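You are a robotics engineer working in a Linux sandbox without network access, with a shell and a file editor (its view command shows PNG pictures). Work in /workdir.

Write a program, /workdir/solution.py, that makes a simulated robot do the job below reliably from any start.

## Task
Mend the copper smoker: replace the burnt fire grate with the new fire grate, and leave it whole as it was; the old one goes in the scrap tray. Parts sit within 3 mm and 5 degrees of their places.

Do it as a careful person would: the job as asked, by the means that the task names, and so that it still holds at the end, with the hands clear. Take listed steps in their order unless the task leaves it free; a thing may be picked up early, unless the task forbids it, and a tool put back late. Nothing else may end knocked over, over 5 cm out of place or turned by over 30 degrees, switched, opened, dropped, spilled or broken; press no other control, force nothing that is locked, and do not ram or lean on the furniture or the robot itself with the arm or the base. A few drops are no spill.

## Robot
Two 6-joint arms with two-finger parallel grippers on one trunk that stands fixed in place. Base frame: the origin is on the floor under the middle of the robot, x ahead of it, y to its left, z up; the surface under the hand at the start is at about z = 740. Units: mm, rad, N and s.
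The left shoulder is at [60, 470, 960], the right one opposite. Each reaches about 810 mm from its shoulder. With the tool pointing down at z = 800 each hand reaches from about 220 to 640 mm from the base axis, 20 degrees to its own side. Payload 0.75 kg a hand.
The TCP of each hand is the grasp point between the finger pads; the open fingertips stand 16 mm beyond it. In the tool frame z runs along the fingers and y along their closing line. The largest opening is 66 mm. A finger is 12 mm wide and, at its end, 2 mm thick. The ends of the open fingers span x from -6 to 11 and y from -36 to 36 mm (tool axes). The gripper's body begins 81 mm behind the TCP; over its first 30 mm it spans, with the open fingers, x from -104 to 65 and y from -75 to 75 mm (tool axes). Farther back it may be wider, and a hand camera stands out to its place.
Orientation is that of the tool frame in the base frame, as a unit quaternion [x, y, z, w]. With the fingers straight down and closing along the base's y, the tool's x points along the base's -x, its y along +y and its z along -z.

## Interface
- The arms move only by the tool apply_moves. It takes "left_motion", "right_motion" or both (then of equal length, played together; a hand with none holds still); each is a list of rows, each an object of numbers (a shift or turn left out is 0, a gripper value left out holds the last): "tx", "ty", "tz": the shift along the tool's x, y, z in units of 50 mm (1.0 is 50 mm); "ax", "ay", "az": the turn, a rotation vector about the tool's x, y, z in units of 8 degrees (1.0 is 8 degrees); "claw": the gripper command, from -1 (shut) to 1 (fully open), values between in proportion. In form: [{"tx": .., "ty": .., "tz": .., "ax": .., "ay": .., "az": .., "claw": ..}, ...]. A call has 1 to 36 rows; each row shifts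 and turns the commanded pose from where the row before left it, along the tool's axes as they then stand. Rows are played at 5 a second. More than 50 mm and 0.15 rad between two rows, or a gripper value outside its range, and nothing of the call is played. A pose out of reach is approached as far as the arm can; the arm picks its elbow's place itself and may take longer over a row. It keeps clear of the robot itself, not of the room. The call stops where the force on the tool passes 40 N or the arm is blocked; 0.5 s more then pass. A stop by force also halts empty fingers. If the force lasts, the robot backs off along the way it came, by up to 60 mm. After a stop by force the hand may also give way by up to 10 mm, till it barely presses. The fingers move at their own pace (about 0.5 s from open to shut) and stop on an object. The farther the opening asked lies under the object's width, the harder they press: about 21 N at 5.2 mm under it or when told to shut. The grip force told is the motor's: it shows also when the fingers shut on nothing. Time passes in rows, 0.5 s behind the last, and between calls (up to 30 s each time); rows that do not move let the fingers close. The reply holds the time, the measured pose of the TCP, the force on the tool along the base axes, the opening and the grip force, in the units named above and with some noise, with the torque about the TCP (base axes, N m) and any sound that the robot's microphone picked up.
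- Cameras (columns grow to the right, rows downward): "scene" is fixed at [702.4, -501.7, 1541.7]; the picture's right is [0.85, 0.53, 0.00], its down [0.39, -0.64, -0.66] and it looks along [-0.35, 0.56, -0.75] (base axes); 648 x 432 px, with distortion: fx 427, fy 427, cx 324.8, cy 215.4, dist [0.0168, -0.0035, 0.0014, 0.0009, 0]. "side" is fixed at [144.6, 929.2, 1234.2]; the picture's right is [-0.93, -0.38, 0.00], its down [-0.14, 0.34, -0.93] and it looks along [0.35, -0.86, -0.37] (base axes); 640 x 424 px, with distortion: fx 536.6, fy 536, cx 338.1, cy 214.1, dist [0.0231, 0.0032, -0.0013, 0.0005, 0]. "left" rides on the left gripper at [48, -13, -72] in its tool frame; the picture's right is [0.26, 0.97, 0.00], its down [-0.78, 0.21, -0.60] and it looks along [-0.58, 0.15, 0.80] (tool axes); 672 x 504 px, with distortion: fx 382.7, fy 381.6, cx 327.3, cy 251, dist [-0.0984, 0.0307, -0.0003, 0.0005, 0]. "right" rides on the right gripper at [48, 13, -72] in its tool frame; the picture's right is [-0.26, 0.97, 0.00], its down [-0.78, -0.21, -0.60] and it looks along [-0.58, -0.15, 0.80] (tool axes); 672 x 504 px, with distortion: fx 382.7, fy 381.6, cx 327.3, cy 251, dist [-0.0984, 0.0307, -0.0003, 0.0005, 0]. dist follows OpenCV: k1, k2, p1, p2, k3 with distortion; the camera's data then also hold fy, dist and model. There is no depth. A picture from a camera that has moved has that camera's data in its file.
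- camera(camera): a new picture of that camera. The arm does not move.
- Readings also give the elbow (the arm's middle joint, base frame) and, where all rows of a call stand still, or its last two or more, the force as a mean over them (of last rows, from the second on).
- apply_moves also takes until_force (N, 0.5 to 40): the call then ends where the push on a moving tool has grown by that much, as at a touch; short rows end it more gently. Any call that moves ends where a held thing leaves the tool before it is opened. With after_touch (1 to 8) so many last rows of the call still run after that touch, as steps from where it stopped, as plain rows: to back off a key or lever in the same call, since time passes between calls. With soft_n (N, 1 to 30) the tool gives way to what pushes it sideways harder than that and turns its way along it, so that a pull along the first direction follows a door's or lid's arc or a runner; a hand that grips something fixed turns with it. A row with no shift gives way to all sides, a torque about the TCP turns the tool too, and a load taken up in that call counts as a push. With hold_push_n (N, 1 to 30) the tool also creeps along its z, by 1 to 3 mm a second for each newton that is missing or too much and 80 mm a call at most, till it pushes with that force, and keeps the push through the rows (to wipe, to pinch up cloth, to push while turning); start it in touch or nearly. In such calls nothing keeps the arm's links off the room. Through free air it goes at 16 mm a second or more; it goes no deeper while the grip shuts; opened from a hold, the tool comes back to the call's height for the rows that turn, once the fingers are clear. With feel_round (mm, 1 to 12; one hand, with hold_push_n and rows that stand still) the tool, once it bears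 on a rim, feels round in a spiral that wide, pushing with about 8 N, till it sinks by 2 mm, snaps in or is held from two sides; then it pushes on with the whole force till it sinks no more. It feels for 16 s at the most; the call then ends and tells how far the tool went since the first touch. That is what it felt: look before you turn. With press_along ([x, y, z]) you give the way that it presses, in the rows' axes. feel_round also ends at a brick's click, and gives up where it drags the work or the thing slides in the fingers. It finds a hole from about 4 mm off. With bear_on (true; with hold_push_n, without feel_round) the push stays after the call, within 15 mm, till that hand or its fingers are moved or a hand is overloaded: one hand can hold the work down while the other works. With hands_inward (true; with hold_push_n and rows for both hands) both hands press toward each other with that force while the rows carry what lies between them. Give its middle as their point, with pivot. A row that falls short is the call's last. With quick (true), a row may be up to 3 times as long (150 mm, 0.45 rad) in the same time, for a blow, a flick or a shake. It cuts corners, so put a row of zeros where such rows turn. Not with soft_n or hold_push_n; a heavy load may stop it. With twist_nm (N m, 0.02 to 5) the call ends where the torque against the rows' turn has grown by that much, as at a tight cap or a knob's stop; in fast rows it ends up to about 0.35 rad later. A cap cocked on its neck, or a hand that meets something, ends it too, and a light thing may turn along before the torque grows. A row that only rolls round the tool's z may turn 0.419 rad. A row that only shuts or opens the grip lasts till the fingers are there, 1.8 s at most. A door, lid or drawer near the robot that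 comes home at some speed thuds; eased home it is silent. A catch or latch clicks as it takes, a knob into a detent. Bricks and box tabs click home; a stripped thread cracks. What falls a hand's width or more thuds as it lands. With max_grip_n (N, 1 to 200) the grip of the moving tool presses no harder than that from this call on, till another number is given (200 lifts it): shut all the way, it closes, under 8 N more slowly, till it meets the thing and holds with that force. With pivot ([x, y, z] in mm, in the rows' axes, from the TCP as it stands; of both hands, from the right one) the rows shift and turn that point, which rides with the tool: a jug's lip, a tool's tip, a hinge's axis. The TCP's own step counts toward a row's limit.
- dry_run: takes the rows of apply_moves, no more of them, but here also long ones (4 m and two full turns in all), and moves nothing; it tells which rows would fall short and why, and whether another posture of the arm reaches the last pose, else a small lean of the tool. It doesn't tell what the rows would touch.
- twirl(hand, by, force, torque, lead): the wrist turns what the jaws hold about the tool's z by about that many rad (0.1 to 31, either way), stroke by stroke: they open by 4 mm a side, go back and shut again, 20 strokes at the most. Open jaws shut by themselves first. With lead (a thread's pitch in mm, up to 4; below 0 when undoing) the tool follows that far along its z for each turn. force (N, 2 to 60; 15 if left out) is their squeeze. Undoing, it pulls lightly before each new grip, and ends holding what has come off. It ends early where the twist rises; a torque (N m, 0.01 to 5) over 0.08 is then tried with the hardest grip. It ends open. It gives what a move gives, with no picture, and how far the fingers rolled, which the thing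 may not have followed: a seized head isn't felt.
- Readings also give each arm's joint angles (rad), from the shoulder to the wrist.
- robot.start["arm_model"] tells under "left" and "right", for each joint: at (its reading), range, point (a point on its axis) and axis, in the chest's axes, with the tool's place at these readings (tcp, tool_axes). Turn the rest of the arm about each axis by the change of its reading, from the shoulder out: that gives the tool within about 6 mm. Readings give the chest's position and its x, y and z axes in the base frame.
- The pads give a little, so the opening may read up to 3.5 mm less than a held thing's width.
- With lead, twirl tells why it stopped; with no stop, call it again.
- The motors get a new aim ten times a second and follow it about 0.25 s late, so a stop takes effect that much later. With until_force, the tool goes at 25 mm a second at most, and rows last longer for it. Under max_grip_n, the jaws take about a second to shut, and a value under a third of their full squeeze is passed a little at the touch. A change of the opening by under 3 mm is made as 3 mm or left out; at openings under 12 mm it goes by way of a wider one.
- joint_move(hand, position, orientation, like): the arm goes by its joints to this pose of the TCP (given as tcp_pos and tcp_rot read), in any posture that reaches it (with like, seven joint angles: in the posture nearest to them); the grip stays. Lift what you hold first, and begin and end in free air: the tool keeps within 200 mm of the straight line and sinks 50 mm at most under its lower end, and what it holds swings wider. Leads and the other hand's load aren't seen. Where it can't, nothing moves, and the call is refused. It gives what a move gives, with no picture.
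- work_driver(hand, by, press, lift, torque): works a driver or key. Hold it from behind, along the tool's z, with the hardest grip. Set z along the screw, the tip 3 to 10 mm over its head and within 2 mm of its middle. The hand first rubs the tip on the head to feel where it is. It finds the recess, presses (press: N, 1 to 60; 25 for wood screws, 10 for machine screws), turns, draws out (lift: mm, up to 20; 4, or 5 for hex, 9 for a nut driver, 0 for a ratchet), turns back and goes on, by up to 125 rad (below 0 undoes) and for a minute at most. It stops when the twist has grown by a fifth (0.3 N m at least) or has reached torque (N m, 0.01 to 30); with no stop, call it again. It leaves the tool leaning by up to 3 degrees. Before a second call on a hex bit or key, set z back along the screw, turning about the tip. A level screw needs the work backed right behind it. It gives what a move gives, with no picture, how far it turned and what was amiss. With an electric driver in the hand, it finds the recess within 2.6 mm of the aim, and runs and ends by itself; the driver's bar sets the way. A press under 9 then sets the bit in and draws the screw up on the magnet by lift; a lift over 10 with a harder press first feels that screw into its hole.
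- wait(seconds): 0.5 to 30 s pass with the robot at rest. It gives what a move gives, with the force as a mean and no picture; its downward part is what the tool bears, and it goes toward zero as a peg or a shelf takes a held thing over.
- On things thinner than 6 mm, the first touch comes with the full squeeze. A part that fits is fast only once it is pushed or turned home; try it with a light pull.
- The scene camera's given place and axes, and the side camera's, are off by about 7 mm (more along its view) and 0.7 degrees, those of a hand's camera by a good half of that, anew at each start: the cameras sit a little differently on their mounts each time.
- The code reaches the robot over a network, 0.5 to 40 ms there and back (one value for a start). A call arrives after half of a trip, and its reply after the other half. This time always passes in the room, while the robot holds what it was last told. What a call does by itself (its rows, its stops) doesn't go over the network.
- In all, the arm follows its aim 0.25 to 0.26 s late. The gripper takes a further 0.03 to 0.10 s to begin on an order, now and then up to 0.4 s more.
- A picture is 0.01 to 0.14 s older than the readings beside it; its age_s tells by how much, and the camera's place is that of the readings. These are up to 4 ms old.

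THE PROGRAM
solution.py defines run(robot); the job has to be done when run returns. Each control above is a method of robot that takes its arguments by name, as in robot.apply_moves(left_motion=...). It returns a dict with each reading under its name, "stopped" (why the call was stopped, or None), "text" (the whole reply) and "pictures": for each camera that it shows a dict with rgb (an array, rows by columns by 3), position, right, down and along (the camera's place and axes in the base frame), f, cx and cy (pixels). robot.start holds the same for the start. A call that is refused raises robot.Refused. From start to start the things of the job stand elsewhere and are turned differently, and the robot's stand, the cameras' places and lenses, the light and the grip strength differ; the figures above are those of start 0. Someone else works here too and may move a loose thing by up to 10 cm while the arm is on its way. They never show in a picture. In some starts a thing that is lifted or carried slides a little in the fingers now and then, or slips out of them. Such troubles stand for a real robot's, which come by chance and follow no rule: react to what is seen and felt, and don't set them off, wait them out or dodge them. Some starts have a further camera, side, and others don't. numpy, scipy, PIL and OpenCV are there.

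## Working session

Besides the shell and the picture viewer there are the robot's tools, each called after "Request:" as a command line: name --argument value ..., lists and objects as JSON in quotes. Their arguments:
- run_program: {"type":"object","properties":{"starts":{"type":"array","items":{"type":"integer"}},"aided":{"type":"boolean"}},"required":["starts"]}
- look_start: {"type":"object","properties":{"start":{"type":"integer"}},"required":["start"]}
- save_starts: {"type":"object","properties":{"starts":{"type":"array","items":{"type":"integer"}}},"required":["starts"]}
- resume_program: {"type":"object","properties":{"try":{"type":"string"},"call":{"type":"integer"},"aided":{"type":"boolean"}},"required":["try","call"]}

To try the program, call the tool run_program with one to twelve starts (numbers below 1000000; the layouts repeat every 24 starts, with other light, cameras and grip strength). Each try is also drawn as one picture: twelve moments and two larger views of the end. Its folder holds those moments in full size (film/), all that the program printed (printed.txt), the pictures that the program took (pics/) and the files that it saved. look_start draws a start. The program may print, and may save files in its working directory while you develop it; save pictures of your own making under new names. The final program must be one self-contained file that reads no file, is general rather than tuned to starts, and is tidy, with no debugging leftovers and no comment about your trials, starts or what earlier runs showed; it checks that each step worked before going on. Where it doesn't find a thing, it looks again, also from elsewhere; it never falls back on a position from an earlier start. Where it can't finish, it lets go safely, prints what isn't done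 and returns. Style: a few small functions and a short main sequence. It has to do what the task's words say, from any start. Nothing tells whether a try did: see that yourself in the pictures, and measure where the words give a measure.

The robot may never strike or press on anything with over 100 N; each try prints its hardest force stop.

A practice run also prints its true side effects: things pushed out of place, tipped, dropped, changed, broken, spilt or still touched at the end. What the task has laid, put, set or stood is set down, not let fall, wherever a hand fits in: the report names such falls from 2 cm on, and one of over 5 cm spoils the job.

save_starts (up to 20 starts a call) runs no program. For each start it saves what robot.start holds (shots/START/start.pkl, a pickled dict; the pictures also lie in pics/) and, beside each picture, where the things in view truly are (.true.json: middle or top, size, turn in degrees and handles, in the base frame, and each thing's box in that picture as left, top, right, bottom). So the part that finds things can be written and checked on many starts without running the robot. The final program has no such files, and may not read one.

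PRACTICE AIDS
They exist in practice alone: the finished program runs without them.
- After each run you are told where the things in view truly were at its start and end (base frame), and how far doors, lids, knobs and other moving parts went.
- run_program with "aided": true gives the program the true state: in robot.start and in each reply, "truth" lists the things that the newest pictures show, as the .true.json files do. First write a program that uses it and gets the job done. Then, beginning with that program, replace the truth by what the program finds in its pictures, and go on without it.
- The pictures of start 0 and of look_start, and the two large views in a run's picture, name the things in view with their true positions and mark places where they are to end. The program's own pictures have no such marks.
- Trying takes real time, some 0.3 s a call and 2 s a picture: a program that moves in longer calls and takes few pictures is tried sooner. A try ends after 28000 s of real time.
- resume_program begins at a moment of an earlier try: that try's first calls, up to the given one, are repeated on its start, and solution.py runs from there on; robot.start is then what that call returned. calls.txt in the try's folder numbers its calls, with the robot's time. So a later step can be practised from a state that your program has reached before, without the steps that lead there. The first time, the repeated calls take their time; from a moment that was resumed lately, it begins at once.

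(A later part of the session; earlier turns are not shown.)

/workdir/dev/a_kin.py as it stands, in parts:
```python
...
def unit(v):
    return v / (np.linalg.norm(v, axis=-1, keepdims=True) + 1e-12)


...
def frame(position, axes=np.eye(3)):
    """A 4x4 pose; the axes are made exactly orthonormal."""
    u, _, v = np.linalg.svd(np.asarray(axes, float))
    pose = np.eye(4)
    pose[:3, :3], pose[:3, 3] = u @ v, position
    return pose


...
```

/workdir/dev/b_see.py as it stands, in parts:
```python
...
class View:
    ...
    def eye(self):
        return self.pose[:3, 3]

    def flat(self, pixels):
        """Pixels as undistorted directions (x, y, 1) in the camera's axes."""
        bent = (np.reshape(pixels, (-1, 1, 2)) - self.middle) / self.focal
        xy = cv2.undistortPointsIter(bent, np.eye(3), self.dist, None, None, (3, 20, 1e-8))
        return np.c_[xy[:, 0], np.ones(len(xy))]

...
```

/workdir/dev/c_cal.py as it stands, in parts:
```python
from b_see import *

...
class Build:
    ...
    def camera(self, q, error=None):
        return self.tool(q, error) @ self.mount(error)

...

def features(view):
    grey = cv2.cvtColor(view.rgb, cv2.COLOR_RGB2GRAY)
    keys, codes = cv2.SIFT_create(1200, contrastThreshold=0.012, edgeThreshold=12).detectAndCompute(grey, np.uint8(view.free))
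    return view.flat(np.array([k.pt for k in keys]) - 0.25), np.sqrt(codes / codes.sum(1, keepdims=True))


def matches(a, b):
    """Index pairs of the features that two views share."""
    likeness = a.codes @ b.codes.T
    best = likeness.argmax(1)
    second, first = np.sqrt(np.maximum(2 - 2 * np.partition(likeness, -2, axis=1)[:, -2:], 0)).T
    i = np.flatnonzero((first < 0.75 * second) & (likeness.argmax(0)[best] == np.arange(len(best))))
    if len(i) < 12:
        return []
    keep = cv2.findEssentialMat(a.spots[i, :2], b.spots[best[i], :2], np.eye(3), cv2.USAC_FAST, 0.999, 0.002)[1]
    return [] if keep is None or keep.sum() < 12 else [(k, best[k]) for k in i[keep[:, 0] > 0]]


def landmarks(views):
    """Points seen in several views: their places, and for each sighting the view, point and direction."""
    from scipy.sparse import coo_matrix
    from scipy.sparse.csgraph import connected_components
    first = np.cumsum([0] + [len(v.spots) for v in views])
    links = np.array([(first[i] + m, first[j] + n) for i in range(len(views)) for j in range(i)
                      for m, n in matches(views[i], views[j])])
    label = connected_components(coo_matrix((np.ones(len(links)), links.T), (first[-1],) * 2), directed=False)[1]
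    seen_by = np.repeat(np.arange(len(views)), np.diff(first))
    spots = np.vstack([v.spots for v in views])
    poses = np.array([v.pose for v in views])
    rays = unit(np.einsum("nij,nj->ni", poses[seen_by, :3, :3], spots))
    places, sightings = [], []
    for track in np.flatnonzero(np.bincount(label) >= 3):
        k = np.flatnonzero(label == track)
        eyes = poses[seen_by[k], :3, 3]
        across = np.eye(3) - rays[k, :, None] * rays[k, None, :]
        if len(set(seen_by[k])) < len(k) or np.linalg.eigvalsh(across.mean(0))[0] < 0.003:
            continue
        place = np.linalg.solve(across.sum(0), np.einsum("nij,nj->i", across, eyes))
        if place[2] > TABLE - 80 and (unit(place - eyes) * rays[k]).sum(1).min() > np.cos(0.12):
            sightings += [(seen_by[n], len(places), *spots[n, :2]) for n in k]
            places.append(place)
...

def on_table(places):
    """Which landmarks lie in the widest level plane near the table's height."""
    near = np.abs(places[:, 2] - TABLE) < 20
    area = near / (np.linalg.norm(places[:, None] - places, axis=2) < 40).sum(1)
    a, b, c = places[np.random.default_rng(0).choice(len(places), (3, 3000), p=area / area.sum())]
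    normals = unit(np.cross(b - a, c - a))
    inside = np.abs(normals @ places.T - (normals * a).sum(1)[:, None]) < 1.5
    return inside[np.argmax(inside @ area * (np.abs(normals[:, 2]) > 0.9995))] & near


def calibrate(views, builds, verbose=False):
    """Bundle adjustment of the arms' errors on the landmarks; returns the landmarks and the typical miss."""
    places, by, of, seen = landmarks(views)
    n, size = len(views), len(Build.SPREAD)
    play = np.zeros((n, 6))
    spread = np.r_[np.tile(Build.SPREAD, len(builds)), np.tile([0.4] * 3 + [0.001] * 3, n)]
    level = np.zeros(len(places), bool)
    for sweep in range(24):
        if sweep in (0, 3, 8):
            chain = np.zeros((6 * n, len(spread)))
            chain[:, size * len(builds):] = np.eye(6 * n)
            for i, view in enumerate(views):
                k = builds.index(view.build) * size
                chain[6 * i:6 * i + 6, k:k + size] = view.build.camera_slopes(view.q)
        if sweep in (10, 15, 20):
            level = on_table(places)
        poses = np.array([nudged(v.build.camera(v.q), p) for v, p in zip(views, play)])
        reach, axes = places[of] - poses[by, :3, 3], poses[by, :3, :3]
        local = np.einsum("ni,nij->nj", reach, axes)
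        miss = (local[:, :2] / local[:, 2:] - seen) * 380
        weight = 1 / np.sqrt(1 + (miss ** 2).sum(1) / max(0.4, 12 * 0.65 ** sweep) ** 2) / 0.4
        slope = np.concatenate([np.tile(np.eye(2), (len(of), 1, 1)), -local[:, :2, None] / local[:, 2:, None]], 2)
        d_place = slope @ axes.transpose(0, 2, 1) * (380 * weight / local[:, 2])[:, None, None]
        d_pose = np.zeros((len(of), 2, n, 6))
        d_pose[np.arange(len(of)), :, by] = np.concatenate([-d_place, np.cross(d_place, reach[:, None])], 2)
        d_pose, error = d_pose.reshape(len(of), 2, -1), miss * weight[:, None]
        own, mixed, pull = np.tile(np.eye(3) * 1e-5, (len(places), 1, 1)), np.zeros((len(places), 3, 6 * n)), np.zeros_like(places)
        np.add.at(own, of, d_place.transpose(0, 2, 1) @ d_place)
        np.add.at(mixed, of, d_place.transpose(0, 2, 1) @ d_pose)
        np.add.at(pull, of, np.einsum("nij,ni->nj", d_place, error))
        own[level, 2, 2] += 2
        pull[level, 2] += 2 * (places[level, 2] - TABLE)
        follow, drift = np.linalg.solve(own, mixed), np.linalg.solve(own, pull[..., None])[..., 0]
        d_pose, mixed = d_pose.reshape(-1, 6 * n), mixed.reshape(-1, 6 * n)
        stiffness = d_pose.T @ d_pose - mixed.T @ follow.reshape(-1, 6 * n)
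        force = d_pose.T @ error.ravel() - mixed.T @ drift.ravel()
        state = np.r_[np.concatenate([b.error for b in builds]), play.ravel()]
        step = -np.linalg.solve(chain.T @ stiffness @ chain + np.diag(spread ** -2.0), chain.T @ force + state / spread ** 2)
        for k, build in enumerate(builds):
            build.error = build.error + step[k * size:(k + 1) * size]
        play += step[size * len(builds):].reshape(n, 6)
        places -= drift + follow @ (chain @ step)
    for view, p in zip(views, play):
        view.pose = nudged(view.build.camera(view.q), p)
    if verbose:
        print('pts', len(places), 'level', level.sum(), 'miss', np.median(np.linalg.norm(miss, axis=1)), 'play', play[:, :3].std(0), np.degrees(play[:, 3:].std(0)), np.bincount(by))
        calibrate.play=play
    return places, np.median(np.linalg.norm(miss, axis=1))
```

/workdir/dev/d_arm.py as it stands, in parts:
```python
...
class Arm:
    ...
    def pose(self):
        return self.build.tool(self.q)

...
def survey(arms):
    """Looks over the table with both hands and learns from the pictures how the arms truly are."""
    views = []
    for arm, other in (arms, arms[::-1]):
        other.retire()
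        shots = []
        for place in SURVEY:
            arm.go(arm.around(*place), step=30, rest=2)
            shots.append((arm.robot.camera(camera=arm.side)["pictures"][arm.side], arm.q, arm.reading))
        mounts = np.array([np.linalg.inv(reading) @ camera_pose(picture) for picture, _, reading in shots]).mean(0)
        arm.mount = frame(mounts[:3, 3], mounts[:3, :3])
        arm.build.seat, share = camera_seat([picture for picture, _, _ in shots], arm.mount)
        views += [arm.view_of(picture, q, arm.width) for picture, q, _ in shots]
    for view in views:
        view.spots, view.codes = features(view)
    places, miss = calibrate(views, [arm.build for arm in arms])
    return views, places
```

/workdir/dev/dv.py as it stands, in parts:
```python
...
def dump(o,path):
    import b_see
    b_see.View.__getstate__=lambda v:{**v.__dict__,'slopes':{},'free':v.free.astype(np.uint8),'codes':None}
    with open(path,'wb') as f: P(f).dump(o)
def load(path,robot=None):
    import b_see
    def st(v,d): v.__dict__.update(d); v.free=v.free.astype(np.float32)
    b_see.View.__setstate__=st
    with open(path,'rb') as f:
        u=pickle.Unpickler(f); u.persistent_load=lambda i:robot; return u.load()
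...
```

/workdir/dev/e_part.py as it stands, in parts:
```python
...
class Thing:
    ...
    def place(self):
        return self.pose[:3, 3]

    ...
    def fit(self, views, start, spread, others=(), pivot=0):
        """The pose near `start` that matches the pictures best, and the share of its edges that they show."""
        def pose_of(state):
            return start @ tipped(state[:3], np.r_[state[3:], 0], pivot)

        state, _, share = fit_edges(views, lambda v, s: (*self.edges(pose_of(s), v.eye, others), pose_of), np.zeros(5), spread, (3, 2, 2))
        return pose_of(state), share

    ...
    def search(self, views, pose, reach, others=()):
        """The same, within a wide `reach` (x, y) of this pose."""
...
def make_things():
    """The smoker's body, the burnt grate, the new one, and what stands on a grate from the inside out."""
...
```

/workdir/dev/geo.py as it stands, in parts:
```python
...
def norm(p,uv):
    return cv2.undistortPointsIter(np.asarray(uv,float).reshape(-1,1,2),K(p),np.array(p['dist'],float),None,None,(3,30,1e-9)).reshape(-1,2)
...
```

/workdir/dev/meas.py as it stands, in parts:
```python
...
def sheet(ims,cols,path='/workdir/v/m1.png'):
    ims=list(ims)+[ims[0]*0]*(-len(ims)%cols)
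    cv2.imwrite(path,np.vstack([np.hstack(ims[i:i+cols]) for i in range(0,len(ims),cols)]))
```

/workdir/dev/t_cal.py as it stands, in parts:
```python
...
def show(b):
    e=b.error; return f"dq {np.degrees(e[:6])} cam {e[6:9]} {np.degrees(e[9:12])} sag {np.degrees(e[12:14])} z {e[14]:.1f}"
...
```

```bash
cd /workdir; cat runs/014_start1/log.txt | cut -c1-200 | head -60; ls runs/014_start1/pics | grep png | tr '\n' ' '
```

```text
PLAN left 0 [340. 480. 740.] fun
rec fun @438.2 294.1 851.5 d(0.1 -0.0 3.5) t(-0.0 -0.1) 0.78
 + smo @438.0 294.2 738.0 d(-0.0 0.1 -2.0) t(-0.0 0.0) 0.78
rec fun @438.1 294.2 852.0 d(-0.1 0.1 0.6) t(-0.1 -0.1) 0.76
 + smo @438.2 294.2 736.0 d(0.1 0.0 -2.0) t(-0.0 0.0) 0.74
grip fun @437.7 294.0 851.9 d(-0.3 -0.2 -0.2) t(0.1 0.0) 23.90 F(-2.3 1.1 3.8) n61 
hold fun @437.3 295.0 866.8 d(0.3 0.6 -0.0) t(0.6 -0.5) 0.63 F(0.8 -0.9 -7.3) n63 pop
lift fun @436.4 294.7 925.7 d(0.0 0.0 0.0) t(0.7 -0.4) 23.90 F(0.4 -0.6 -6.6) n64 pop true (array([437., 296., 921.]), 1) body (array([436.25, 297.16, 740.  ]), 0)
hold fun @339.8 481.7 787.4 d(0.0 0.0 0.0) t(-0.5 0.1) 0.66 F(1.2 -0.3 4.3) n66 pop
low fun @340.0 479.8 746.7 d(-0.0 -0.2 -1.3) t(0.0 -0.0) 23.90 F(1.5 0.5 4.8) n67 pop
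low fun @340.9 480.4 742.9 d(0.9 0.4 5.9) t(-0.4 -0.1) 23.90 F(-6.7 -1.0 26.4) n68 pop
rec fun @339.5 480.3 743.9 d(-1.3 -0.1 1.0) t(-0.0 -0.1) 0.76
TRUTH fun F(0.4 0.7 -6.2) n73 pop true (array([340., 482., 740.]), 0) body (array([436.25, 297.16, 740.  ]), 0)
CK 73 fun
PLAN left 0 [340. 620. 740.] spa
rec spa @436.1 295.6 887.7 d(-1.9 1.5 3.7) t(-0.0 -0.0) 0.77
 + smo @440.0 295.6 737.9 d(1.8 1.4 1.9) t(0.0 -0.0) 0.50
rec spa @436.0 295.6 888.0 d(-0.1 -0.0 0.3) t(0.0 -0.0) 0.77
 + smo @441.8 295.4 737.7 d(1.8 -0.2 -0.2) t(-0.0 -0.0) 0.43
grip spa @435.3 295.8 889.5 d(-0.7 0.2 1.5) t(0.2 -0.0) 12.50 F(-0.3 0.1 -1.2) n84 pop
hold spa @435.4 295.6 903.1 d(0.8 -0.4 -0.7) t(0.9 -0.5) 0.82 F(0.9 -2.1 -5.8) n86 pop
lift spa @434.4 296.2 907.0 d(0.0 0.0 0.0) t(1.0 -0.5) 12.50 F(-0.6 0.5 -6.6) n87 pop true (array([435., 298., 903.]), 1) body (array([436.25, 297.16, 740.  ]), 0)
hold spa @340.3 623.0 787.0 d(0.0 0.1 0.1) t(-0.2 -0.4) 0.73 F(1.7 1.6 3.8) n90 pop
low spa @339.7 621.1 747.8 d(-0.3 1.1 -0.2) t(0.2 0.1) 12.50 F(-0.3 1.0 4.1) n91 pop
low spa @341.3 622.0 742.1 d(1.3 2.0 5.1) t(-0.2 -0.2) 12.50 F(-3.4 0.3 19.9) n92 pop
rec spa @336.0 626.7 744.9 d(-5.3 4.6 2.8) t(0.0 -0.0) 0.81
TRUTH spa F(6.8 3.3 -4.4) n97 pop true (array([336., 628., 740.]), 0) body (array([436.25, 297.16, 740.  ]), 0)
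PLAN left 0 [340. 620. 740.] spa
rec spa @336.1 626.8 745.2 d(0.0 0.2 0.3) t(0.0 -0.0) 0.82
rec spa @336.4 626.8 745.3 d(0.3 0.0 0.1) t(0.0 -0.0) 0.78
grip spa @336.0 627.1 745.4 d(-0.4 0.3 0.1) t(-0.1 -0.1) 12.20 F(4.4 2.0 -1.0) n105 pop
hold spa @337.5 627.8 765.6 d(0.4 0.4 0.3) t(-0.3 -0.1) 0.74 F(2.3 1.1 -7.0) n107 pop
lift spa @335.7 626.7 789.4 d(0.0 0.0 0.0) t(0.1 0.1) 12.20 F(-0.7 -0.3 -7.7) n108 pop true (array([335., 629., 784.]), 0) body (array([436.25, 297.16, 740.  ]), 0)
hold spa @339.5 621.2 786.3 d(0.0 -0.0 0.0) t(-0.1 -0.1) 0.72 F(0.9 1.1 4.5) n110 pop
low spa @339.8 620.6 747.5 d(-0.2 0.6 -0.5) t(-0.0 -0.2) 12.20 F(1.5 0.1 4.1) n111 pop
low spa @341.4 621.5 742.2 d(1.4 1.5 5.2) t(-0.5 -0.4) 12.50 F(-4.1 -3.6 20.2) n112 pop
rec spa @337.1 627.2 745.1 d(-4.3 5.7 2.9) t(0.0 -0.0) 0.79
TRUTH spa F(6.9 3.8 -4.2) n117 pop true (array([337., 629., 740.]), 0) body (array([436.25, 297.16, 740.  ]), 0)
PLAN left 0 [340. 620. 740.] spa
rec spa @337.0 627.3 745.2 d(-0.1 0.1 0.1) t(0.0 -0.0) 0.79
rec spa @337.2 627.4 745.4 d(0.2 0.1 0.2) t(0.0 -0.0) 0.76
grip spa @337.4 626.9 744.9 d(0.2 -0.5 -0.5) t(-0.3 0.2) 12.20 F(3.1 1.7 6.8) n124 pop
hold spa @339.4 628.2 766.0 d(0.3 0.4 0.5) t(-0.4 0.1) 0.73 F(2.7 1.1 -6.9) n126 pop
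lift spa @337.5 628.5 790.0 d(0.0 0.0 0.0) t(0.0 0.3) 12.20 F(0.0 0.0 -7.8) n127 pop true (array([337., 631., 784.]), 0) body (array([436.25, 297.16, 740.  ]), 0)
hold spa @339.4 621.9 784.4 d(-0.0 0.0 -0.0) t(-0.1 -0.1) 0.75 F(1.9 1.8 4.5) n129 pop
low spa @339.5 618.3 746.8 d(-0.5 -1.7 -1.2) t(0.1 0.2) 12.20 F(0.5 -0.7 3.6) n130 pop
low spa @342.8 621.1 742.1 d(2.8 1.1 5.1) t(-0.5 -0.3) 12.20 F(-8.6 -6.2 21.9) n131 pop
rec spa @337.6 628.8 745.2 d(-5.1 7.7 3.0) t(-0.0 -0.0) 0.79
TRUTH spa F(7.1 3.6 -4.3) n136 pop true (array([337., 631., 740.]), 0) body (array([436.25, 297.16, 740.  ]), 0)
PLAN left 0 [340. 620. 740.] spa
rec spa @337.6 629.1 745.3 d(-0.1 0.3 0.1) t(0.0 -0.0) 0.81
rec spa @337.5 629.2 745.4 d(-0.1 0.1 0.1) t(0.0 -0.0) 0.81
grip spa @338.5 629.2 746.5 d(1.0 0.0 1.1) t(-0.1 0.1) 12.50 F(0.3 0.6 -1.7) n145 pop
hold spa @336.4 631.0 765.7 d(0.2 -0.4 -0.3) t(-0.1 0.0) 0.71 F(-1.4 -0.6 -6.7) n147 pop
lift spa @337.2 629.0 790.2 d(0.0 0.0 0.0) t(0.1 0.2) 12.50 F(-0.4 -0.7 -7.3) n148 pop true (array([337., 631., 785.]), 0) body (array([436.25, 297.16, 740.  ]), 0)
hold spa @338.0 621.6 786.3 d(-0.0 0.0 -0.0) t(-0.0 -0.1) 0.74 F(1.5 0.4 4.4) n150 pop
low spa @338.8 619.2 747.7 d(-1.2 -0.8 -0.3) t(0.6 -0.0) 12.50 F(-1.2 0.1 3.4) n151 pop
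low spa @341.4 620.6 742.2 d(1.4 0.6 5.2) t(-0.4 -0.2) 12.50 F(-1.6 -2.7 20.1) n152 pop
rec spa @339.4 620.6 745.1 d(-1.9 0.0 2.9) t(0.0 -0.0) 0.79
TRUTH spa F(6.1 3.9 -4.2) n157 pop true (array([339., 622., 740.]), 0) body (array([436.25, 297.16, 740.  ]), 0)
067_right.png 071_left.png 073_left.png 080_left.png 084_left.png 093_left.png 095_left.png 097_left.png 107_left.png 112_left.png 120_left.png 122_left.png 125_left.png 131_left.png 135_left.png 143_left.png 145_left.png 147_left.png 153_left.png 156_left.png 164_left.png 166_left.png 168_left.png 176_left.png 179_left.png 187_left.png 189_left.png 191_left.png 205_left.png 208_left.png 216_left.png 218_left.png 220_left.png 228_left.png 232_left.png 239_left.png 
```

```bash
cd /workdir/dev; cat > t_scale.py <<'E'
import sys,glob
from meas import *
for d in sorted(glob.glob('../runs/013_start*')):
    V,pl,T=load(d+'/survey.pkl'); b=load(d+'/bench.pkl'); top=make_things()[-1]; new=make_things()[2]
    out=d[-8:]
    for name,VV in (('L',V[:12]),('R',V[12:])):
        p,sh=top.fit(VV,b.layers[-1].pose,[3,3,3,.003,.003]); p,sh=top.fit(VV,p,[3,3,3,.003,.003])
        g,sg=new.fit(VV,b.new.pose,[3,3,3,.003,.003]); g,sg=new.fit(VV,g,[3,3,3,.003,.003])
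        single=[top.fit([v],p,[3,3,6,.003,.003]) for v in VV]; zs=np.array([q[2,3]-848 for q,s in single if s>.6])
        out+=f" |{name} top {(p[:3,3]-[*T['smoker funnel top']['centre'][:2],848]).round(1)} {sh:.2f} single z {np.median(zs) if len(zs) else 0:.1f} ({len(zs)}) new {(g[:3,3]-[*T['new fire grate']['centre'][:2],740]).round(1)}"
    print(out,V[0].build.error[12:].round(3)*[57.3,57.3,1],flush=True)
E
OMP_NUM_THREADS=2 python3 t_scale.py; cat t_cal.py | head -50
```

```text
3_start0 |L top [-3.7  1.9 -0.1] 0.65 single z 0.7 (10) new [-2.1  3.6  0.1] |R top [-3.9  1.7 -0.6] 0.58 single z 0.2 (3) new [-1.   4.1 -0.4] [ 0.23 -0.    0.12]
3_start1 |L top [ 0.2 -1.8  4.1] 0.70 single z 3.8 (8) new [ 0.2 -1.5  2.7] |R top [ 0.2  0.2 -2.5] 0.45 single z -2.3 (1) new [ 0.4 -1.4  2.3] [-0.11 -0.11  3.12]
_start10 |L top [ 3.8 -3.8  0.7] 0.67 single z 1.5 (8) new [ 1.6 -2.7  0.6] |R top [ 3.5 -5.   0.3] 0.62 single z 0.4 (3) new [ 1.6 -3.1  0.3] [0.11 0.   1.03]
_start13 |L top [ 2.6 -0.6  0.3] 0.72 single z 0.3 (10) new [ 3.  -1.1 -0.2] |R top [ 2.2 -0.1 -0.2] 0.35 single z -4.7 (1) new [ 3.1 -1.1 -0.3] [0.06 0.06 0.07]
_start15 |L top [-2.4  2.4 -0.6] 0.64 single z -0.7 (7) new [ 0.4  5.9 -0.4] |R top [-1.9  3.2 -0.4] 0.66 single z -0.3 (6) new [ 0.6  6.1 -0.5] [-0.17  0.17 -2.18]
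_start17 |L top [ 5.7 -7.3 -0.4] 0.69 single z -0.1 (9) new [ 2.9 -5.  -0.3] |R top [ 5.4 -6.7 -0.2] 0.48 single z -0.4 (1) new [ 3.1 -5.   0.9] [ 0.11 -0.   -1.32]
_start18 |L top [ 2.1 -1.4 -1.3] 0.67 single z -0.8 (10) new [ 1.1 -0.7 -0.7] |R top [ 0.4 -1.2  1.8] 0.60 single z 1.9 (1) new [-0.5 -1.7  0.7] [ 0.34 -0.23 -1.82]
3_start2 |L top [2.3 3.7 0.1] 0.67 single z 0.4 (9) new [2.9 6.1 1.1] |R top [2.5 2.8 0.9] 0.64 single z 1.9 (3) new [ 3.9  6.  -0.4] [ 0.4  -0.34 -0.41]
_start22 |L top [-1.9  1.   1.3] 0.72 single z 1.2 (7) new [-1.8  3.3  1.1] |R top [-2.3  2.1 -0.5] 0.63 single z -0.2 (2) new [-0.5  3.7  0.2] [ 0.23 -0.17  1.53]
_start23 |L top [4.5 2.5 0.6] 0.64 single z 0.9 (7) new [ 5.3  1.7 -0.1] |R top [ 4.4  1.5 -0.9] 0.68 single z -0.9 (6) new [ 5.3  1.6 -0.6] [0.17 0.06 1.4 ]
3_start5 |L top [-1.3 -4.   0.7] 0.71 single z 1.2 (10) new [-1.6 -4.4 -0.2] |R top [-1.7 -3.3  0.3] 0.51 single z 0.2 (1) new [-1.7 -4.3 -0.2] [-0.11  0.29  1.9 ]
3_start9 |L top [ 2.4 -3.6  1.3] 0.66 single z 1.9 (8) new [ 0.7 -3.2  1. ] |R top [ 2.1 -4.4  1.4] 0.67 single z 1.9 (4) new [ 1.1 -4.   0.3] [ 0.23 -0.    3.  ]
import sys,time,pickle
from c_cal import *
np.set_printoptions(suppress=True,linewidth=200,precision=2)
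def setup(start):
    chest=frame(start['chest position'],np.transpose(start['chest axes']))
    B={}
    for h in('left','right'):
        ch=Chain(start['arm_model'][h],chest)
        tool=frame(start[h+'_tcp_pos'],Rotation.from_quat(start[h+'_tcp_rot']).as_matrix())
        B[h]=Build(ch,np.linalg.inv(tool)@camera_pose(start['pictures'][h])); B[h].nominal=B[h].seat
    return B
def mkview(l,B):
    h=l['cam']; b=B[h]
    tool=camera_pose(l['pic'])@np.linalg.inv(b.nominal)
    q=b.chain.inverse(tool,np.array(l['r'][h+'_joint angles'])[JOINTS])
    v=View(l['pic'],b.camera(q)); v.build=b; v.q=q
    finger_shadow(v,b.tool(q),l['r'][h+'_gripper_width'])
    return v
def show(b):
    e=b.error; return f"dq {np.degrees(e[:6])} cam {e[6:9]} {np.degrees(e[9:12])} sag {np.degrees(e[12:14])} z {e[14]:.1f}"
if __name__=='__main__':
  for run in sys.argv[1:]:
    D=pickle.load(open(run+'/log.pkl','rb'))
    B=setup(D['start'])
    V={}
    for h in B:
        L=[l for l in D['log'] if l['cam']==h and l['r'].get(h+'_mean force') is not None]
        t=time.time(); B[h].seat,sh=camera_seat([l['pic'] for l in L[:9]],B[h].nominal); print(h,gap(B[h].seat,B[h].nominal)*[1,1,1,57,57,57],sh,time.time()-t)
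        V[h]=[mkview(l,B) for l in L]
        for v in V[h]: v.spots,v.codes=features(v)
    ref=None
    for sel in (slice(0,30,2),slice(0,10),slice(10,20),slice(20,30)):
        for b in B.values(): b.error*=0
        vs=V['left'][sel]+V['right'][sel]
        for v in vs: v.pose=v.build.camera(v.q)
        t=time.time(); pl,_=calibrate(vs,list(B.values()),True); print('time',time.time()-t, np.histogram(pl[:,2],np.arange(720,765,2.5))[0])
        for h in B: print(h,show(B[h]))
        T={h:[B[h].tool(B[h].chain.inverse(frame(p,hand_axes(-.7*s,ln)),B[h].chain.at)) for p in ([400,130*s,1000],[400,130*s,870],[350,300*s,780]) for ln in (0,.4)] for h,s in(('left',1),('right',-1))}
        if ref is None: ref=T
        else:
            for h in B:
                g=np.array([gap(a,b) for a,b in zip(T[h],ref[h])]); g[:,3:]*=57.3
                print('   diff',h,g.mean(0),g.std(0))
```

```bash
cd /workdir/dev; cat > t_plane.py <<'E'
import sys,glob
from meas import *
ims=[]
for d in sorted(glob.glob('../runs/013_start*')):
    V,pl,T=load(d+'/survey.pkl'); im=np.full((350,640,3),40,np.uint8); px=lambda p:(int((798-p[1])/2)-20,int((858-p[0])/2)-20)
    lv=on_table(pl)
    for q in pl[np.abs(pl[:,2]-740)<10]:
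        c=cv2.applyColorMap(np.uint8([[np.clip(128+(q[2]-740)*20,0,255)]]),cv2.COLORMAP_JET)[0,0]
        cv2.circle(im,px(q),3,c.tolist(),-1)
    cv2.putText(im,f'{d[-8:]} {lv.sum()} of {len(pl)}',(5,20),0,.6,(255,255,255)); ims.append(im)
sheet(ims,3)
E
python3 t_plane.py
```

```text
(no output)
```

View /workdir/v/m1.png

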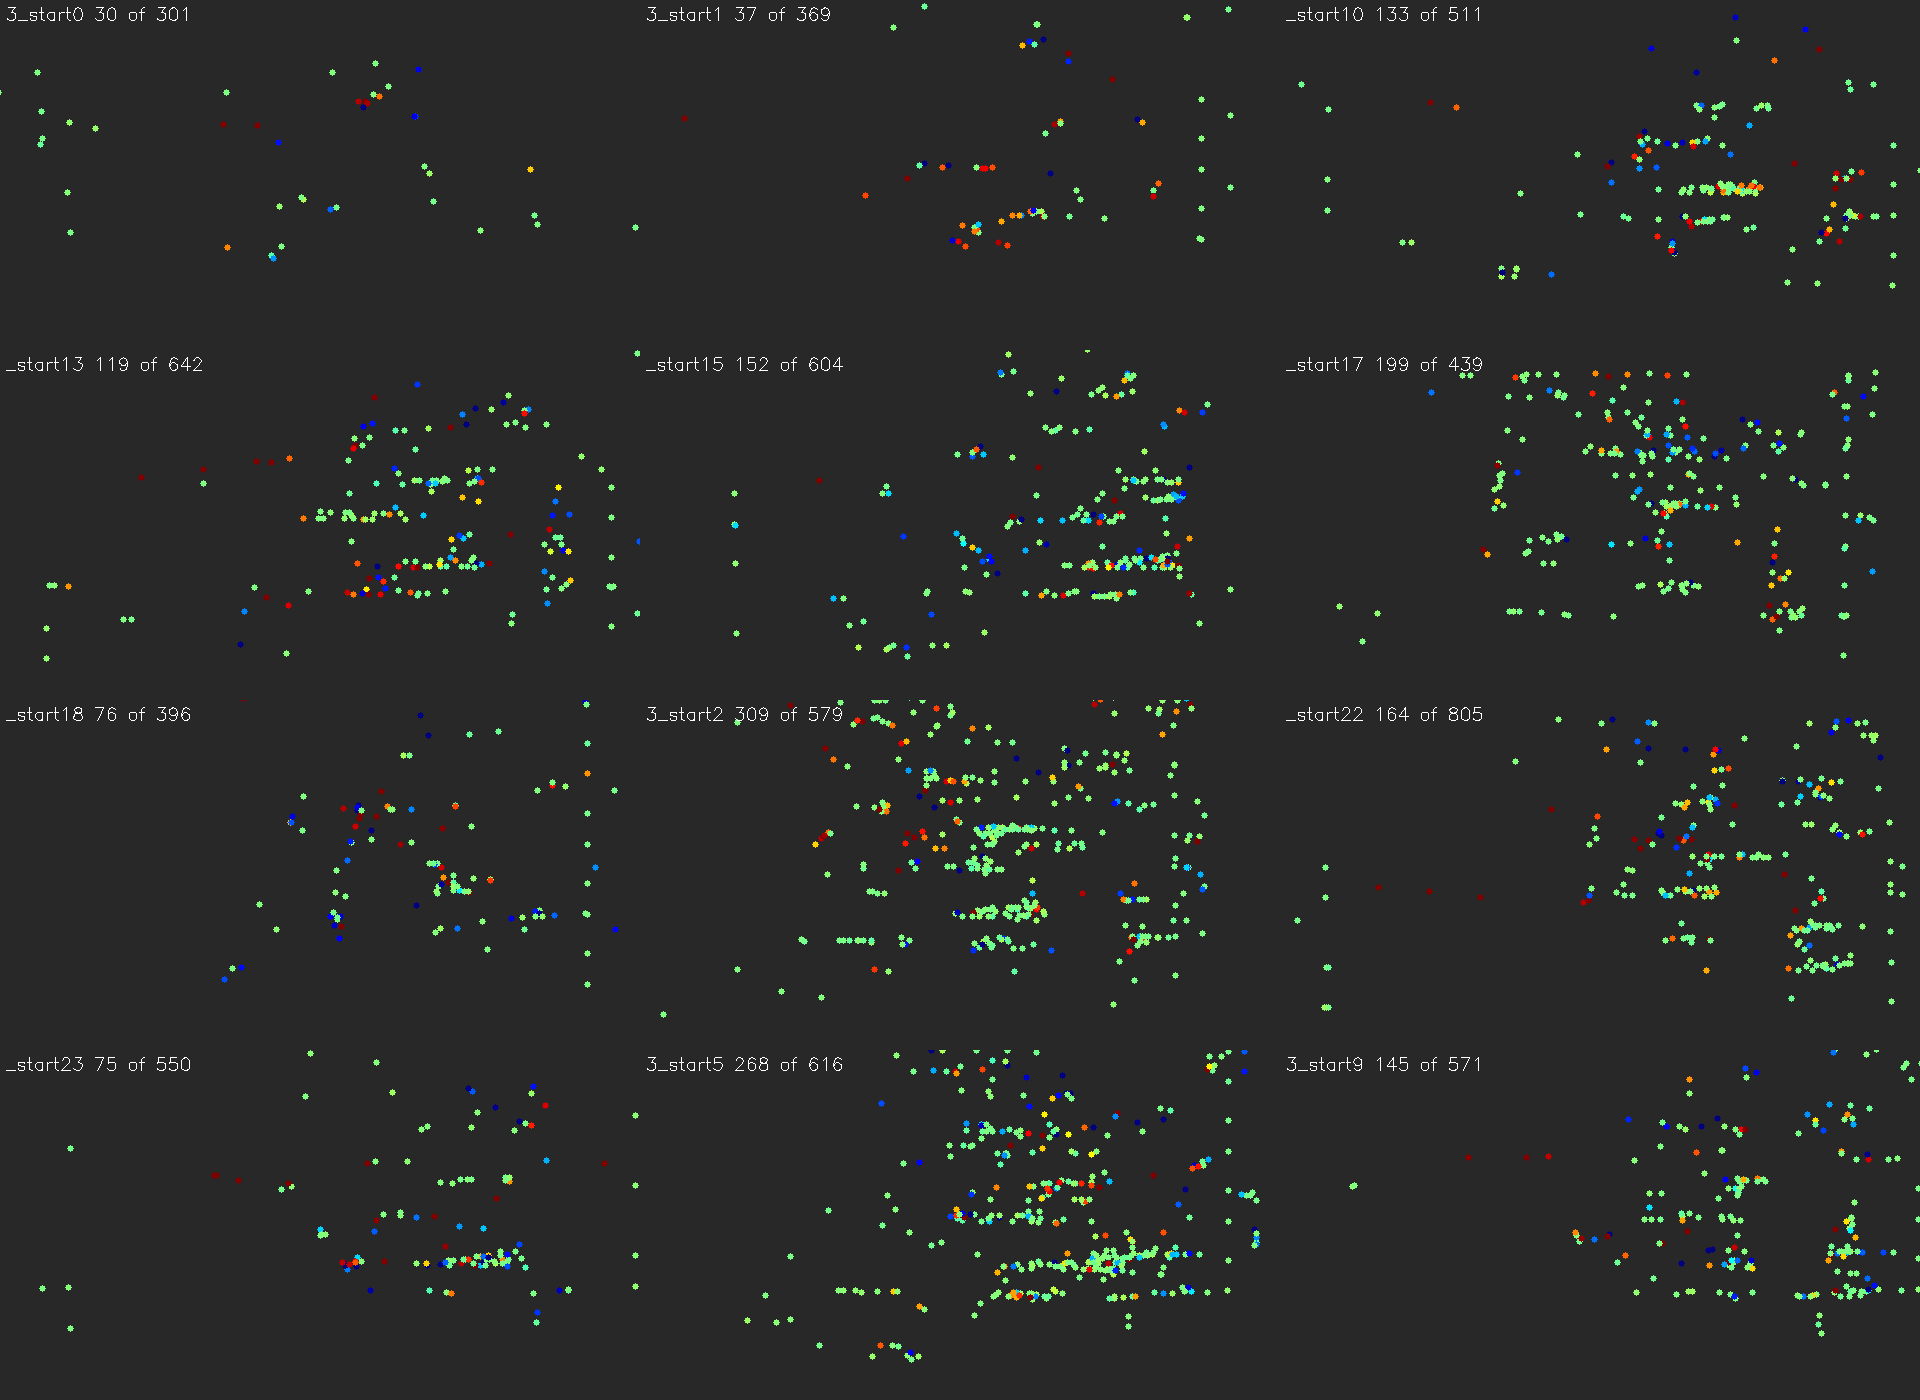

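```bash
cd /workdir/dev; cat > t_feat.py <<'E'
import sys,glob,time
import c_cal
from meas import *
mode=sys.argv[1]
def feats(view):
    grey=cv2.cvtColor(view.rgb,cv2.COLOR_RGB2GRAY)
    if mode=='a': return features(view)
    g=np.log(cv2.GaussianBlur(grey.astype(np.float32),(0,0),0.7)+10); d=g-cv2.GaussianBlur(g,(0,0),12)
    if mode=='b': im=128+100*d/np.sqrt(cv2.GaussianBlur(d*d,(0,0),14)+0.02**2)/2.5; n=1800; th=.03
    if mode=='c': im=128+100*d/(cv2.GaussianBlur(d*d,(0,0),14)+0.02**2)**.35; n=2000; th=.015
    keys,codes=cv2.SIFT_create(n,contrastThreshold=th,edgeThreshold=12).detectAndCompute(np.uint8(np.clip(im,0,255)),np.uint8(view.free))
    return view.flat(np.array([k.pt for k in keys])-0.25),np.sqrt(codes/codes.sum(1,keepdims=True))
for n in (0,1,9,18,22,23):
    d=f'../runs/013_start{n}'
    V,pl,T=load(d+'/survey.pkl'); b=load(d+'/bench.pkl'); top=make_things()[-1]; new=make_things()[2]; t=time.time()
    B=[V[0].build,V[12].build]
    for x in B: x.error=x.error*0
    for v in V: v.pose=v.build.camera(v.q); v.spots,v.codes=feats(v)
    pl,miss=calibrate(V,B); lv=on_table(pl); t=time.time()-t
    p=top.search(V[:12:2],frame([*b.layers[-1].place[:2],848]),(12,12))[0]; g=new.search(V[::2],frame([*b.new.place[:2],740]),(12,12))[0]
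    p,sh=top.fit(V,p,[3,3,3,.03,.03]); g,sg=new.fit(V,g,[3,3,3,.03,.03])
    print(mode,n,np.mean([len(v.spots) for v in V]).round(),len(pl),'table',lv.sum(),'left',(lv&(pl[:,1]>300)).sum(),round(miss,2),f"top {(p[:3,3]-[*T['smoker funnel top']['centre'][:2],848]).round(1)} {np.degrees(p[:2,2]).round(1)} new {(g[:3,3]-[*T['new fire grate']['centre'][:2],740]).round(1)} {np.degrees(g[:2,2]).round(1)} t {t:.0f}",flush=True)
E
(OMP_NUM_THREADS=1 python3 t_feat.py b > /tmp/b.txt 2>&1 &  OMP_NUM_THREADS=1 python3 t_feat.py c > /tmp/c.txt 2>&1; wait); OMP_NUM_THREADS=2 python3 t_feat.py a; cat /tmp/b.txt /tmp/c.txt
```

```text
a 0 938.0 301 table 30 left 11 0.2 top [-3.7  1.9 -0.2] [-0.1 -0.1] new [-1.9  3.5  0.1] [-0.1 -0. ] t 7
a 1 942.0 369 table 37 left 0 0.17 top [ 0.2 -1.8  4. ] [-0.1 -0.1] new [ 0.2 -1.5  2.5] [-0.1 -0.1] t 8
a 9 959.0 571 table 145 left 4 0.21 top [ 2.4 -3.6  1.1] [-0.  -0.1] new [ 1.  -4.   0.4] [ 0.1 -0.1] t 8
a 18 982.0 396 table 76 left 0 0.2 top [ 2.1 -1.4 -1.3] [-0.2 -0.2] new [ 1.  -0.6 -0.7] [ 0.  -0.3] t 7
a 22 992.0 805 table 164 left 9 0.18 top [-2.   1.   1.3] [0.4 0.2] new [-1.4  3.1  0.9] [0.1 0.1] t 7
a 23 946.0 550 table 75 left 6 0.19 top [ 4.6  2.  -0.4] [ 0.  -0.3] new [ 5.3  1.5 -0.6] [-0.2  0.2] t 9
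b 0 1272.0 295 table 45 left 28 0.19 top [-16.1 -11.9   1.2] [-0.2  0. ] new [-8.7 21.1  4.1] [-1.9 -1.3] t 11
b 1 1227.0 322 table 39 left 0 0.15 top [ 0.6 -1.7 -0.1] [ 0.2 -0.1] new [ 0.3 -1.3 -0.8] [ 0.2 -0.1] t 10
b 9 1215.0 448 table 83 left 0 0.19 top [ 2.4 -3.9  0.6] [-0.2 -0. ] new [ 0.9 -4.1 -0. ] [ 0.1 -0.1] t 10
b 18 1282.0 453 table 129 left 18 0.21 top [ 2.5 -2.2  0.5] [-0.5  0.1] new [ 1.9 -2.   1.7] [-0.3 -0.3] t 9
b 22 1306.0 962 table 291 left 88 0.22 top [-1.3  1.3  0.5] [0.4 0.2] new [-0.1  3.2 -0.1] [0.2 0.1] t 10
b 23 1234.0 578 table 154 left 58 0.21 top [4.3 3.3 0.9] [ 0.3 -0.2] new [5.8 3.1 0.4] [-0.3  0.1] t 8
c 0 1489.0 388 table 62 left 26 0.19 top [-3.4  1.7  0.5] [-0.1 -0. ] new [-1.5  3.3  0.4] [-0.  0.] t 17
c 1 1378.0 394 table 51 left 2 0.16 top [ 0.4 -1.9  0.9] [ 0.1 -0.1] new [ 0.4 -1.7  0.2] [ 0.1 -0.1] t 10
c 9 1367.0 585 table 114 left 0 0.2 top [ 2.3 -3.8  0.9] [-0.2  0. ] new [ 0.9 -4.2  0.2] [ 0.  -0.1] t 12
c 18 1462.0 542 table 153 left 13 0.23 top [ 2.8 -2.3  0.2] [-0.4  0.1] new [ 2.2 -2.2  1.6] [ 0.  -0.3] t 11
c 22 1487.0 1091 table 328 left 82 0.21 top [-1.7  1.2  0.6] [0.4 0.1] new [-0.6  2.9 -0.1] [0.2 0. ] t 11
c 23 1415.0 690 table 169 left 51 0.21 top [4.4 2.7 0.7] [ 0.3 -0.3] new [5.4 2.3 0.3] [-0.3  0.1] t 9
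```

```bash
cd /workdir/dev; cat > t_feat2.py <<'E'
import sys,glob,time
sys.argv=['','b']
src=open('t_feat.py').read().split('for n in')[0]; exec(src)
from t_cal import show
d='../runs/013_start0'
V,pl,T=load(d+'/survey.pkl'); B=[V[0].build,V[12].build]
for x in B: print('good',show(x)); x.error=x.error*0
for v in V: v.pose=v.build.camera(v.q); v.spots,v.codes=feats(v)
pl,by,of,seen=landmarks(V); print(np.bincount(by)); both=[(by[of==k]<12).any() and (by[of==k]>=12).any() for k in range(len(pl))]; print('shared',sum(both),np.histogram(pl[:,2],np.arange(660,1000,20))[0])
pl,miss=calibrate(V,B,True)
for x in B: print('bad',show(x))
print(np.histogram(pl[:,2],np.arange(720,765,2.5))[0]); print(pl[on_table(pl)].round()[::3])
E
OMP_NUM_THREADS=2 python3 t_feat2.py
```

```text
good dq [-1.    0.14  0.01  1.43  1.79  2.11] cam [-0.14  0.19 -0.02] [-0.03 -0.15 -0.02] sag [ 0.2  -0.02] z 0.1
good dq [ 1.43  0.83 -1.18 -3.11  1.    2.79] cam [-0.25  0.09 -0.03] [-0.1  -0.04  0.03] sag [ 0.31 -0.18] z -1.2
[  2 121  90  54  67  87  82  39 148  36 108  82   2   0   0  20  14  25  38  30  11  31  16  27]
shared 16 [ 1  1 22 57 35 35 26 23 17 17 36 16  5  4  0  0]
pts 295 level 44 miss 0.19316004774928586 play [0.14 0.1  0.13] [0.01 0.01 0.02] [  2 121  90  54  67  87  82  39 148  36 108  82   2   0   0  20  14  25  38  30  11  31  16  27]
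bad dq [ 1.23  0.36 -0.06  1.4   1.75  2.16] cam [-0.17  0.24 -0.13] [ 0.03 -0.13 -0.02] sag [ 0.38 -0.03] z 1.7
bad dq [ 2.81 -0.47 -0.63 -3.16  0.84  2.74] cam [-0.1   0.08 -0.02] [-0.03  0.15  0.03] sag [ 0.09 -0.04] z -1.5
[ 0  1  0  1  1  0  4 23 28 13  3  4  5  3  7  9  8]
[[ 578.  600.  740.]
 [ 500.  602.  740.]
 [ 403.  142.  742.]
 [ 484.  327.  740.]
 [ 434.  350.  740.]
 [ 314.  248.  740.]
 [ 305.  228.  740.]
 [ 322.  376.  740.]
 [ 330.  310.  740.]
 [ 377.  181.  740.]
 [ 421.  408.  740.]
 [ 298.  235.  740.]
 [ 313.  309.  740.]
 [ 342.  335.  740.]
 [ 350. -304.  740.]]
```

```bash
cd /workdir/dev; cp c_cal.py c_cal_old.py; python3 - <<'E'
s=open('c_cal.py').read()
old=s[s.index("def features(view):"):s.index("def on_table")]
new='''def features(view):
    """SIFT features, as directions and codes; faint ones, as on the table, are brought out first."""
    grey = np.log(cv2.GaussianBlur(cv2.cvtColor(view.rgb, cv2.COLOR_RGB2GRAY).astype(np.float32), (0, 0), 0.7) + 10)
    detail = grey - cv2.GaussianBlur(grey, (0, 0), 12)
    image = np.uint8(np.clip(128 + 100 * detail / (cv2.GaussianBlur(detail ** 2, (0, 0), 14) + 4e-4) ** 0.35, 0, 255))
    keys, codes = cv2.SIFT_create(2000, contrastThreshold=0.015, edgeThreshold=12).detectAndCompute(image, np.uint8(view.free))
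    return view.flat(np.array([k.pt for k in keys]) - 0.25), np.sqrt(codes / codes.sum(1, keepdims=True))


def matches(a, b, slack):
    """Index pairs of the features that two views share, at most `slack` pixels from where the poses allow."""
    rays_a, rays_b = (np.float32(unit(v.spots @ v.pose[:3, :3].T)) for v in (a, b))
    likeness = a.codes @ b.codes.T * (np.abs(np.float32(unit(np.cross(rays_a, b.eye - a.eye))) @ rays_b.T) < slack / 380)
    best = likeness.argmax(1)
    second, first = np.sqrt(np.maximum(2 - 2 * np.partition(likeness, -2, axis=1)[:, -2:], 0)).T
    i = np.flatnonzero((first < np.minimum(0.75 * second, 0.42)) & (likeness.argmax(0)[best] == np.arange(len(best))))
    if slack > 5 and len(i) >= 10:
        keep = cv2.findEssentialMat(a.spots[i, :2], b.spots[best[i], :2], np.eye(3), cv2.USAC_FAST, 0.999, 0.002)[1]
        i = i[:0] if keep is None else i[keep[:, 0] > 0]
    return [(k, best[k]) for k in i] if len(i) >= 10 else []


def landmarks(views, own, cross):
    """Points seen in several views: their places, and for each sighting the view, point and direction.

    `own` is the slack between views of one arm, `cross` that between the arms."""
    first = np.cumsum([0] + [len(v.spots) for v in views])
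    links = np.array([(first[i] + m, first[j] + n) for (i, a), (j, b) in combinations(enumerate(views), 2)
                      if a.build is b.build or cross for m, n in matches(a, b, own if a.build is b.build else cross)])
    label = connected_components(coo_matrix((np.ones(len(links)), links.T), (first[-1],) * 2), directed=False)[1]
    seen_by = np.repeat(np.arange(len(views)), np.diff(first))
    spots = np.vstack([v.spots for v in views])
    poses = np.array([v.pose for v in views])
    rays = unit(np.einsum("nij,nj->ni", poses[seen_by, :3, :3], spots))
    places, sightings = [], []
    for track in np.flatnonzero(np.bincount(label) >= 3):
        k = np.flatnonzero(label == track)
        k = k[np.unique(seen_by[k], return_index=True)[1]]
        eyes = poses[seen_by[k], :3, 3]
        across = np.eye(3) - rays[k, :, None] * rays[k, None, :]
        if len(k) < 3 or np.linalg.eigvalsh(across.mean(0))[0] < 0.003:
            continue
        place = np.linalg.solve(across.sum(0), np.einsum("nij,nj->i", across, eyes))
        slack = own if len({views[n].build for n in seen_by[k]}) == 1 else cross
        if place[2] > TABLE - 80 and np.linalg.norm(unit(place - eyes) - rays[k], axis=1).max() < slack / 380:
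            sightings += [(seen_by[n], len(places), *spots[n, :2]) for n in k]
            places.append(place)
    sightings = np.array(sightings)
    return np.array(places), sightings[:, 0].astype(int), sightings[:, 1].astype(int), sightings[:, 2:]


'''
s=s.replace(old,new).replace("from b_see import *","from itertools import combinations\nfrom scipy.sparse import coo_matrix\nfrom scipy.sparse.csgraph import connected_components\nfrom b_see import *")
s=s.replace('''def calibrate(views, builds, verbose=False):
    """Bundle adjustment of the arms' errors on the landmarks; returns the landmarks and the typical miss."""
    places, by, of, seen = landmarks(views)
''','''def adjust(views, builds, own, cross):
    """Bundle adjustment of the arms' errors on the landmarks, which it returns."""
    places, by, of, seen = landmarks(views, own, cross)
''').replace("max(0.4, 12 * 0.65 ** sweep)","max(0.4, min(max(own, cross) / 2, 15) * 0.75 ** sweep)").replace("sweep in (10, 15, 20)","sweep in (12, 16, 20)")
s=s.replace("level = np.zeros(len(places), bool)","flush = np.zeros(len(places), bool)").replace("level = on_table","flush = on_table").replace("own[level, 2, 2]","own[flush, 2, 2]").replace("pull[level, 2] += 2 * (places[level, 2]","pull[flush, 2] += 2 * (places[flush, 2]")
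s=s.replace("own, mixed, pull =","alone, mixed, pull =").replace("np.add.at(own,","np.add.at(alone,").replace("own[flush","alone[flush").replace("solve(own, mixed), np.linalg.solve(own,","solve(alone, mixed), np.linalg.solve(alone,")
old=s[s.index("    if verbose:"):]
s=s.replace(old,'''    adjust.info = (len(places), flush.sum(), (flush & (places[:, 1] > 300)).sum(), sum((by[of == k] < 12).any() and (by[of == k] >= 12).any() for k in range(len(places))), np.degrees([b.error[0] for b in builds]).round(2))  #dbg
    return places


def calibrate(views, builds):
    """Learns the arms' errors from their views: each arm by itself, then both together. Returns the landmarks."""
    for view in views:
        view.spots, view.codes = features(view)
    for own, cross in ((60, 0), (2.5, 35), (2, 2.5)):
        places = adjust(views, builds, own, cross)
        print(adjust.info, end=' ')  #dbg
    return places
''')
open('c_cal.py','w').write(s)
s=open('d_arm.py').read()
old=s[s.index("    for view in views:\n        view.spots"):]
s=s.replace(old,"    return views, calibrate(views, [arm.build for arm in arms])\n")
open('d_arm.py','w').write(s)
E
cat > t_feat.py <<'E'
import sys,glob,time
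from meas import *
for n in sys.argv[1:]:
    d=f'../runs/013_start{n}'
    V,pl,T=load(d+'/survey.pkl'); b=load(d+'/bench.pkl'); top=make_things()[-1]; new=make_things()[2]; t=time.time()
    B=[V[0].build,V[12].build]
    for x in B: x.error=x.error*0
    for v in V: v.pose=v.build.camera(v.q)
    pl=calibrate(V,B); t=time.time()-t; dump((V,pl,T),d+'/survey2.pkl')
    p=top.search(V[:12:2],frame([*b.layers[-1].place[:2],848]),(32,32))[0]; g=new.search(V[::2],frame([*b.new.place[:2],740]),(32,32))[0]
    p,sh=top.fit(V,p,[3,3,3,.03,.03]); g,sg=new.fit(V,g,[3,3,3,.03,.03])
    print('\n  ',n,f"top {(p[:3,3]-[*T['smoker funnel top']['centre'][:2],848]).round(1)} {np.degrees(p[:2,2]).round(1)} new {(g[:3,3]-[*T['new fire grate']['centre'][:2],740]).round(1)} {np.degrees(g[:2,2]).round(1)} {sh:.2f} {sg:.2f} t {t:.0f}",flush=True)
E
(OMP_NUM_THREADS=1 python3 t_feat.py 0 1 9 18 22 23 > /tmp/b.txt 2>&1 &  OMP_NUM_THREADS=1 python3 t_feat.py 2 5 10 13 15 17 > /tmp/c.txt 2>&1; wait); cat /tmp/b.txt /tmp/c.txt | sed 's/np.int64//g; s/array//g; s/[()]//g'
```

```text
446, 60, 29, 0, [0.02, 0.21] 646, 113, 36, 85, [-1.02,  1.29] 524, 85, 34, 68, [-0.95,  1.34] 
   0 top [-3.8  1.5  0.7] [-0.1 -0. ] new [-1.8  2.6  0.5] [-0. -0.] 0.63 0.72 t 33
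439, 69, 2, 0, [ 0., -0.] 605, 127, 11, 128, [-0.93,  0.01] 436, 83, 12, 89, [-0.93, -0.03] 
   1 top [ 0.5 -2.2  0.3] [-0.  0.] new [ 0.2 -2.  -0.4] [0. 0.] 0.69 0.79 t 29
637, 126, 0, 0, [-0.04, -0.04] 886, 199, 13, 205, [-0.5 ,  0.91] 682, 122, 14, 175, [-0.53,  0.95] 
   9 top [ 2.1 -3.7  0.5] [-0.1 -0.1] new [ 0.8 -4.1 -0.1] [ 0.  -0.1] 0.67 0.77 t 27
636, 174, 19, 0, [0.06, 0.  ] 817, 195, 22, 179, [-0.33,  1.1 ] 603, 135, 17, 91, [-0.29,  1.05] 
   18 top [ 2.3 -1.9  0.5] [-0.4  0. ] new [ 1.9 -2.   0.3] [ 0.1 -0.3] 0.63 0.65 t 29
1154, 341, 90, 0, [0.01, 0.04] 1459, 358, 75, 188, [-0.32,  0.73] 1231, 290, 68, 115, [-0.29,  0.7 ] 
   22 top [-1.6  0.9  0.4] [0.3 0.1] new [-0.6  2.3 -0.2] [0.1 0. ] 0.69 0.74 t 32
818, 203, 51, 0, [-0.01,  0.01] 1041, 272, 72, 145, [-0.27, -0.29] 830, 190, 58, 111, [-0.29, -0.31] 
   23 top [4.1 2.9 0. ] [-0.  -0.2] new [ 4.9  2.4 -0.1] [-0.1  0.1] 0.65 0.72 t 29
951, 551, 234, 0, [ 0.15, -0.  ] 1132, 622, 223, 245, [0.44, 0.66] 841, 450, 166, 186, [0.43, 0.67] 
   2 top [2.9 3.6 0.6] [-0.2 -0.1] new [4.1 6.  0.5] [-0.1 -0.1] 0.65 0.75 t 37
1080, 477, 157, 0, [0.02, 0.05] 1190, 565, 143, 251, [-1.52,  0.86] 881, 381, 128, 182, [-1.53,  0.84] 
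   5 top [-1.3 -3.9  0.3] [0.4 0. ] new [-1.5 -4.4 -0.3] [ 0.2 -0. ] 0.67 0.75 t 38
671, 188, 10, 0, [-0.02,  0.  ] 846, 226, 25, 176, [ 0.78, -0.41] 634, 159, 19, 115, [ 0.81, -0.34] 
   10 top [ 3.9 -3.9  0.6] [-0.1  0. ] new [ 1.8 -2.9  0.4] [0. 0.] 0.65 0.84 t 31
1184, 485, 145, 0, [-0.02, -0.02] 1336, 464, 139, 353, [-0.67,  0.45] 1010, 308, 96, 268, [-0.69,  0.45] 
   13 top [ 2.6 -0.7  0.5] [ 0.1 -0. ] new [ 3.  -1.2 -0.2] [-0.1 -0.1] 0.68 0.81 t 35
949, 349, 80, 0, [-0., -0.] 1102, 319, 69, 297, [-1.73, -0.12] 918, 250, 60, 266, [-1.75, -0.11] 
   15 top [-2.9  2.4 -0.4] [-0.1  0.2] new [-0.3  6.2 -0.5] [-0.2 -0. ] 0.65 0.78 t 29
982, 583, 109, 0, [-0.01, -0.01] 1144, 611, 113, 251, [ 0.02, -1.09] 834, 425, 87, 184, [ 0.06, -1.08] 
   17 top [ 5.3 -7.2 -0.3] [-0.2  0.1] new [ 2.7 -5.  -0.5] [-0.1  0.1] 0.66 0.79 t 32
```

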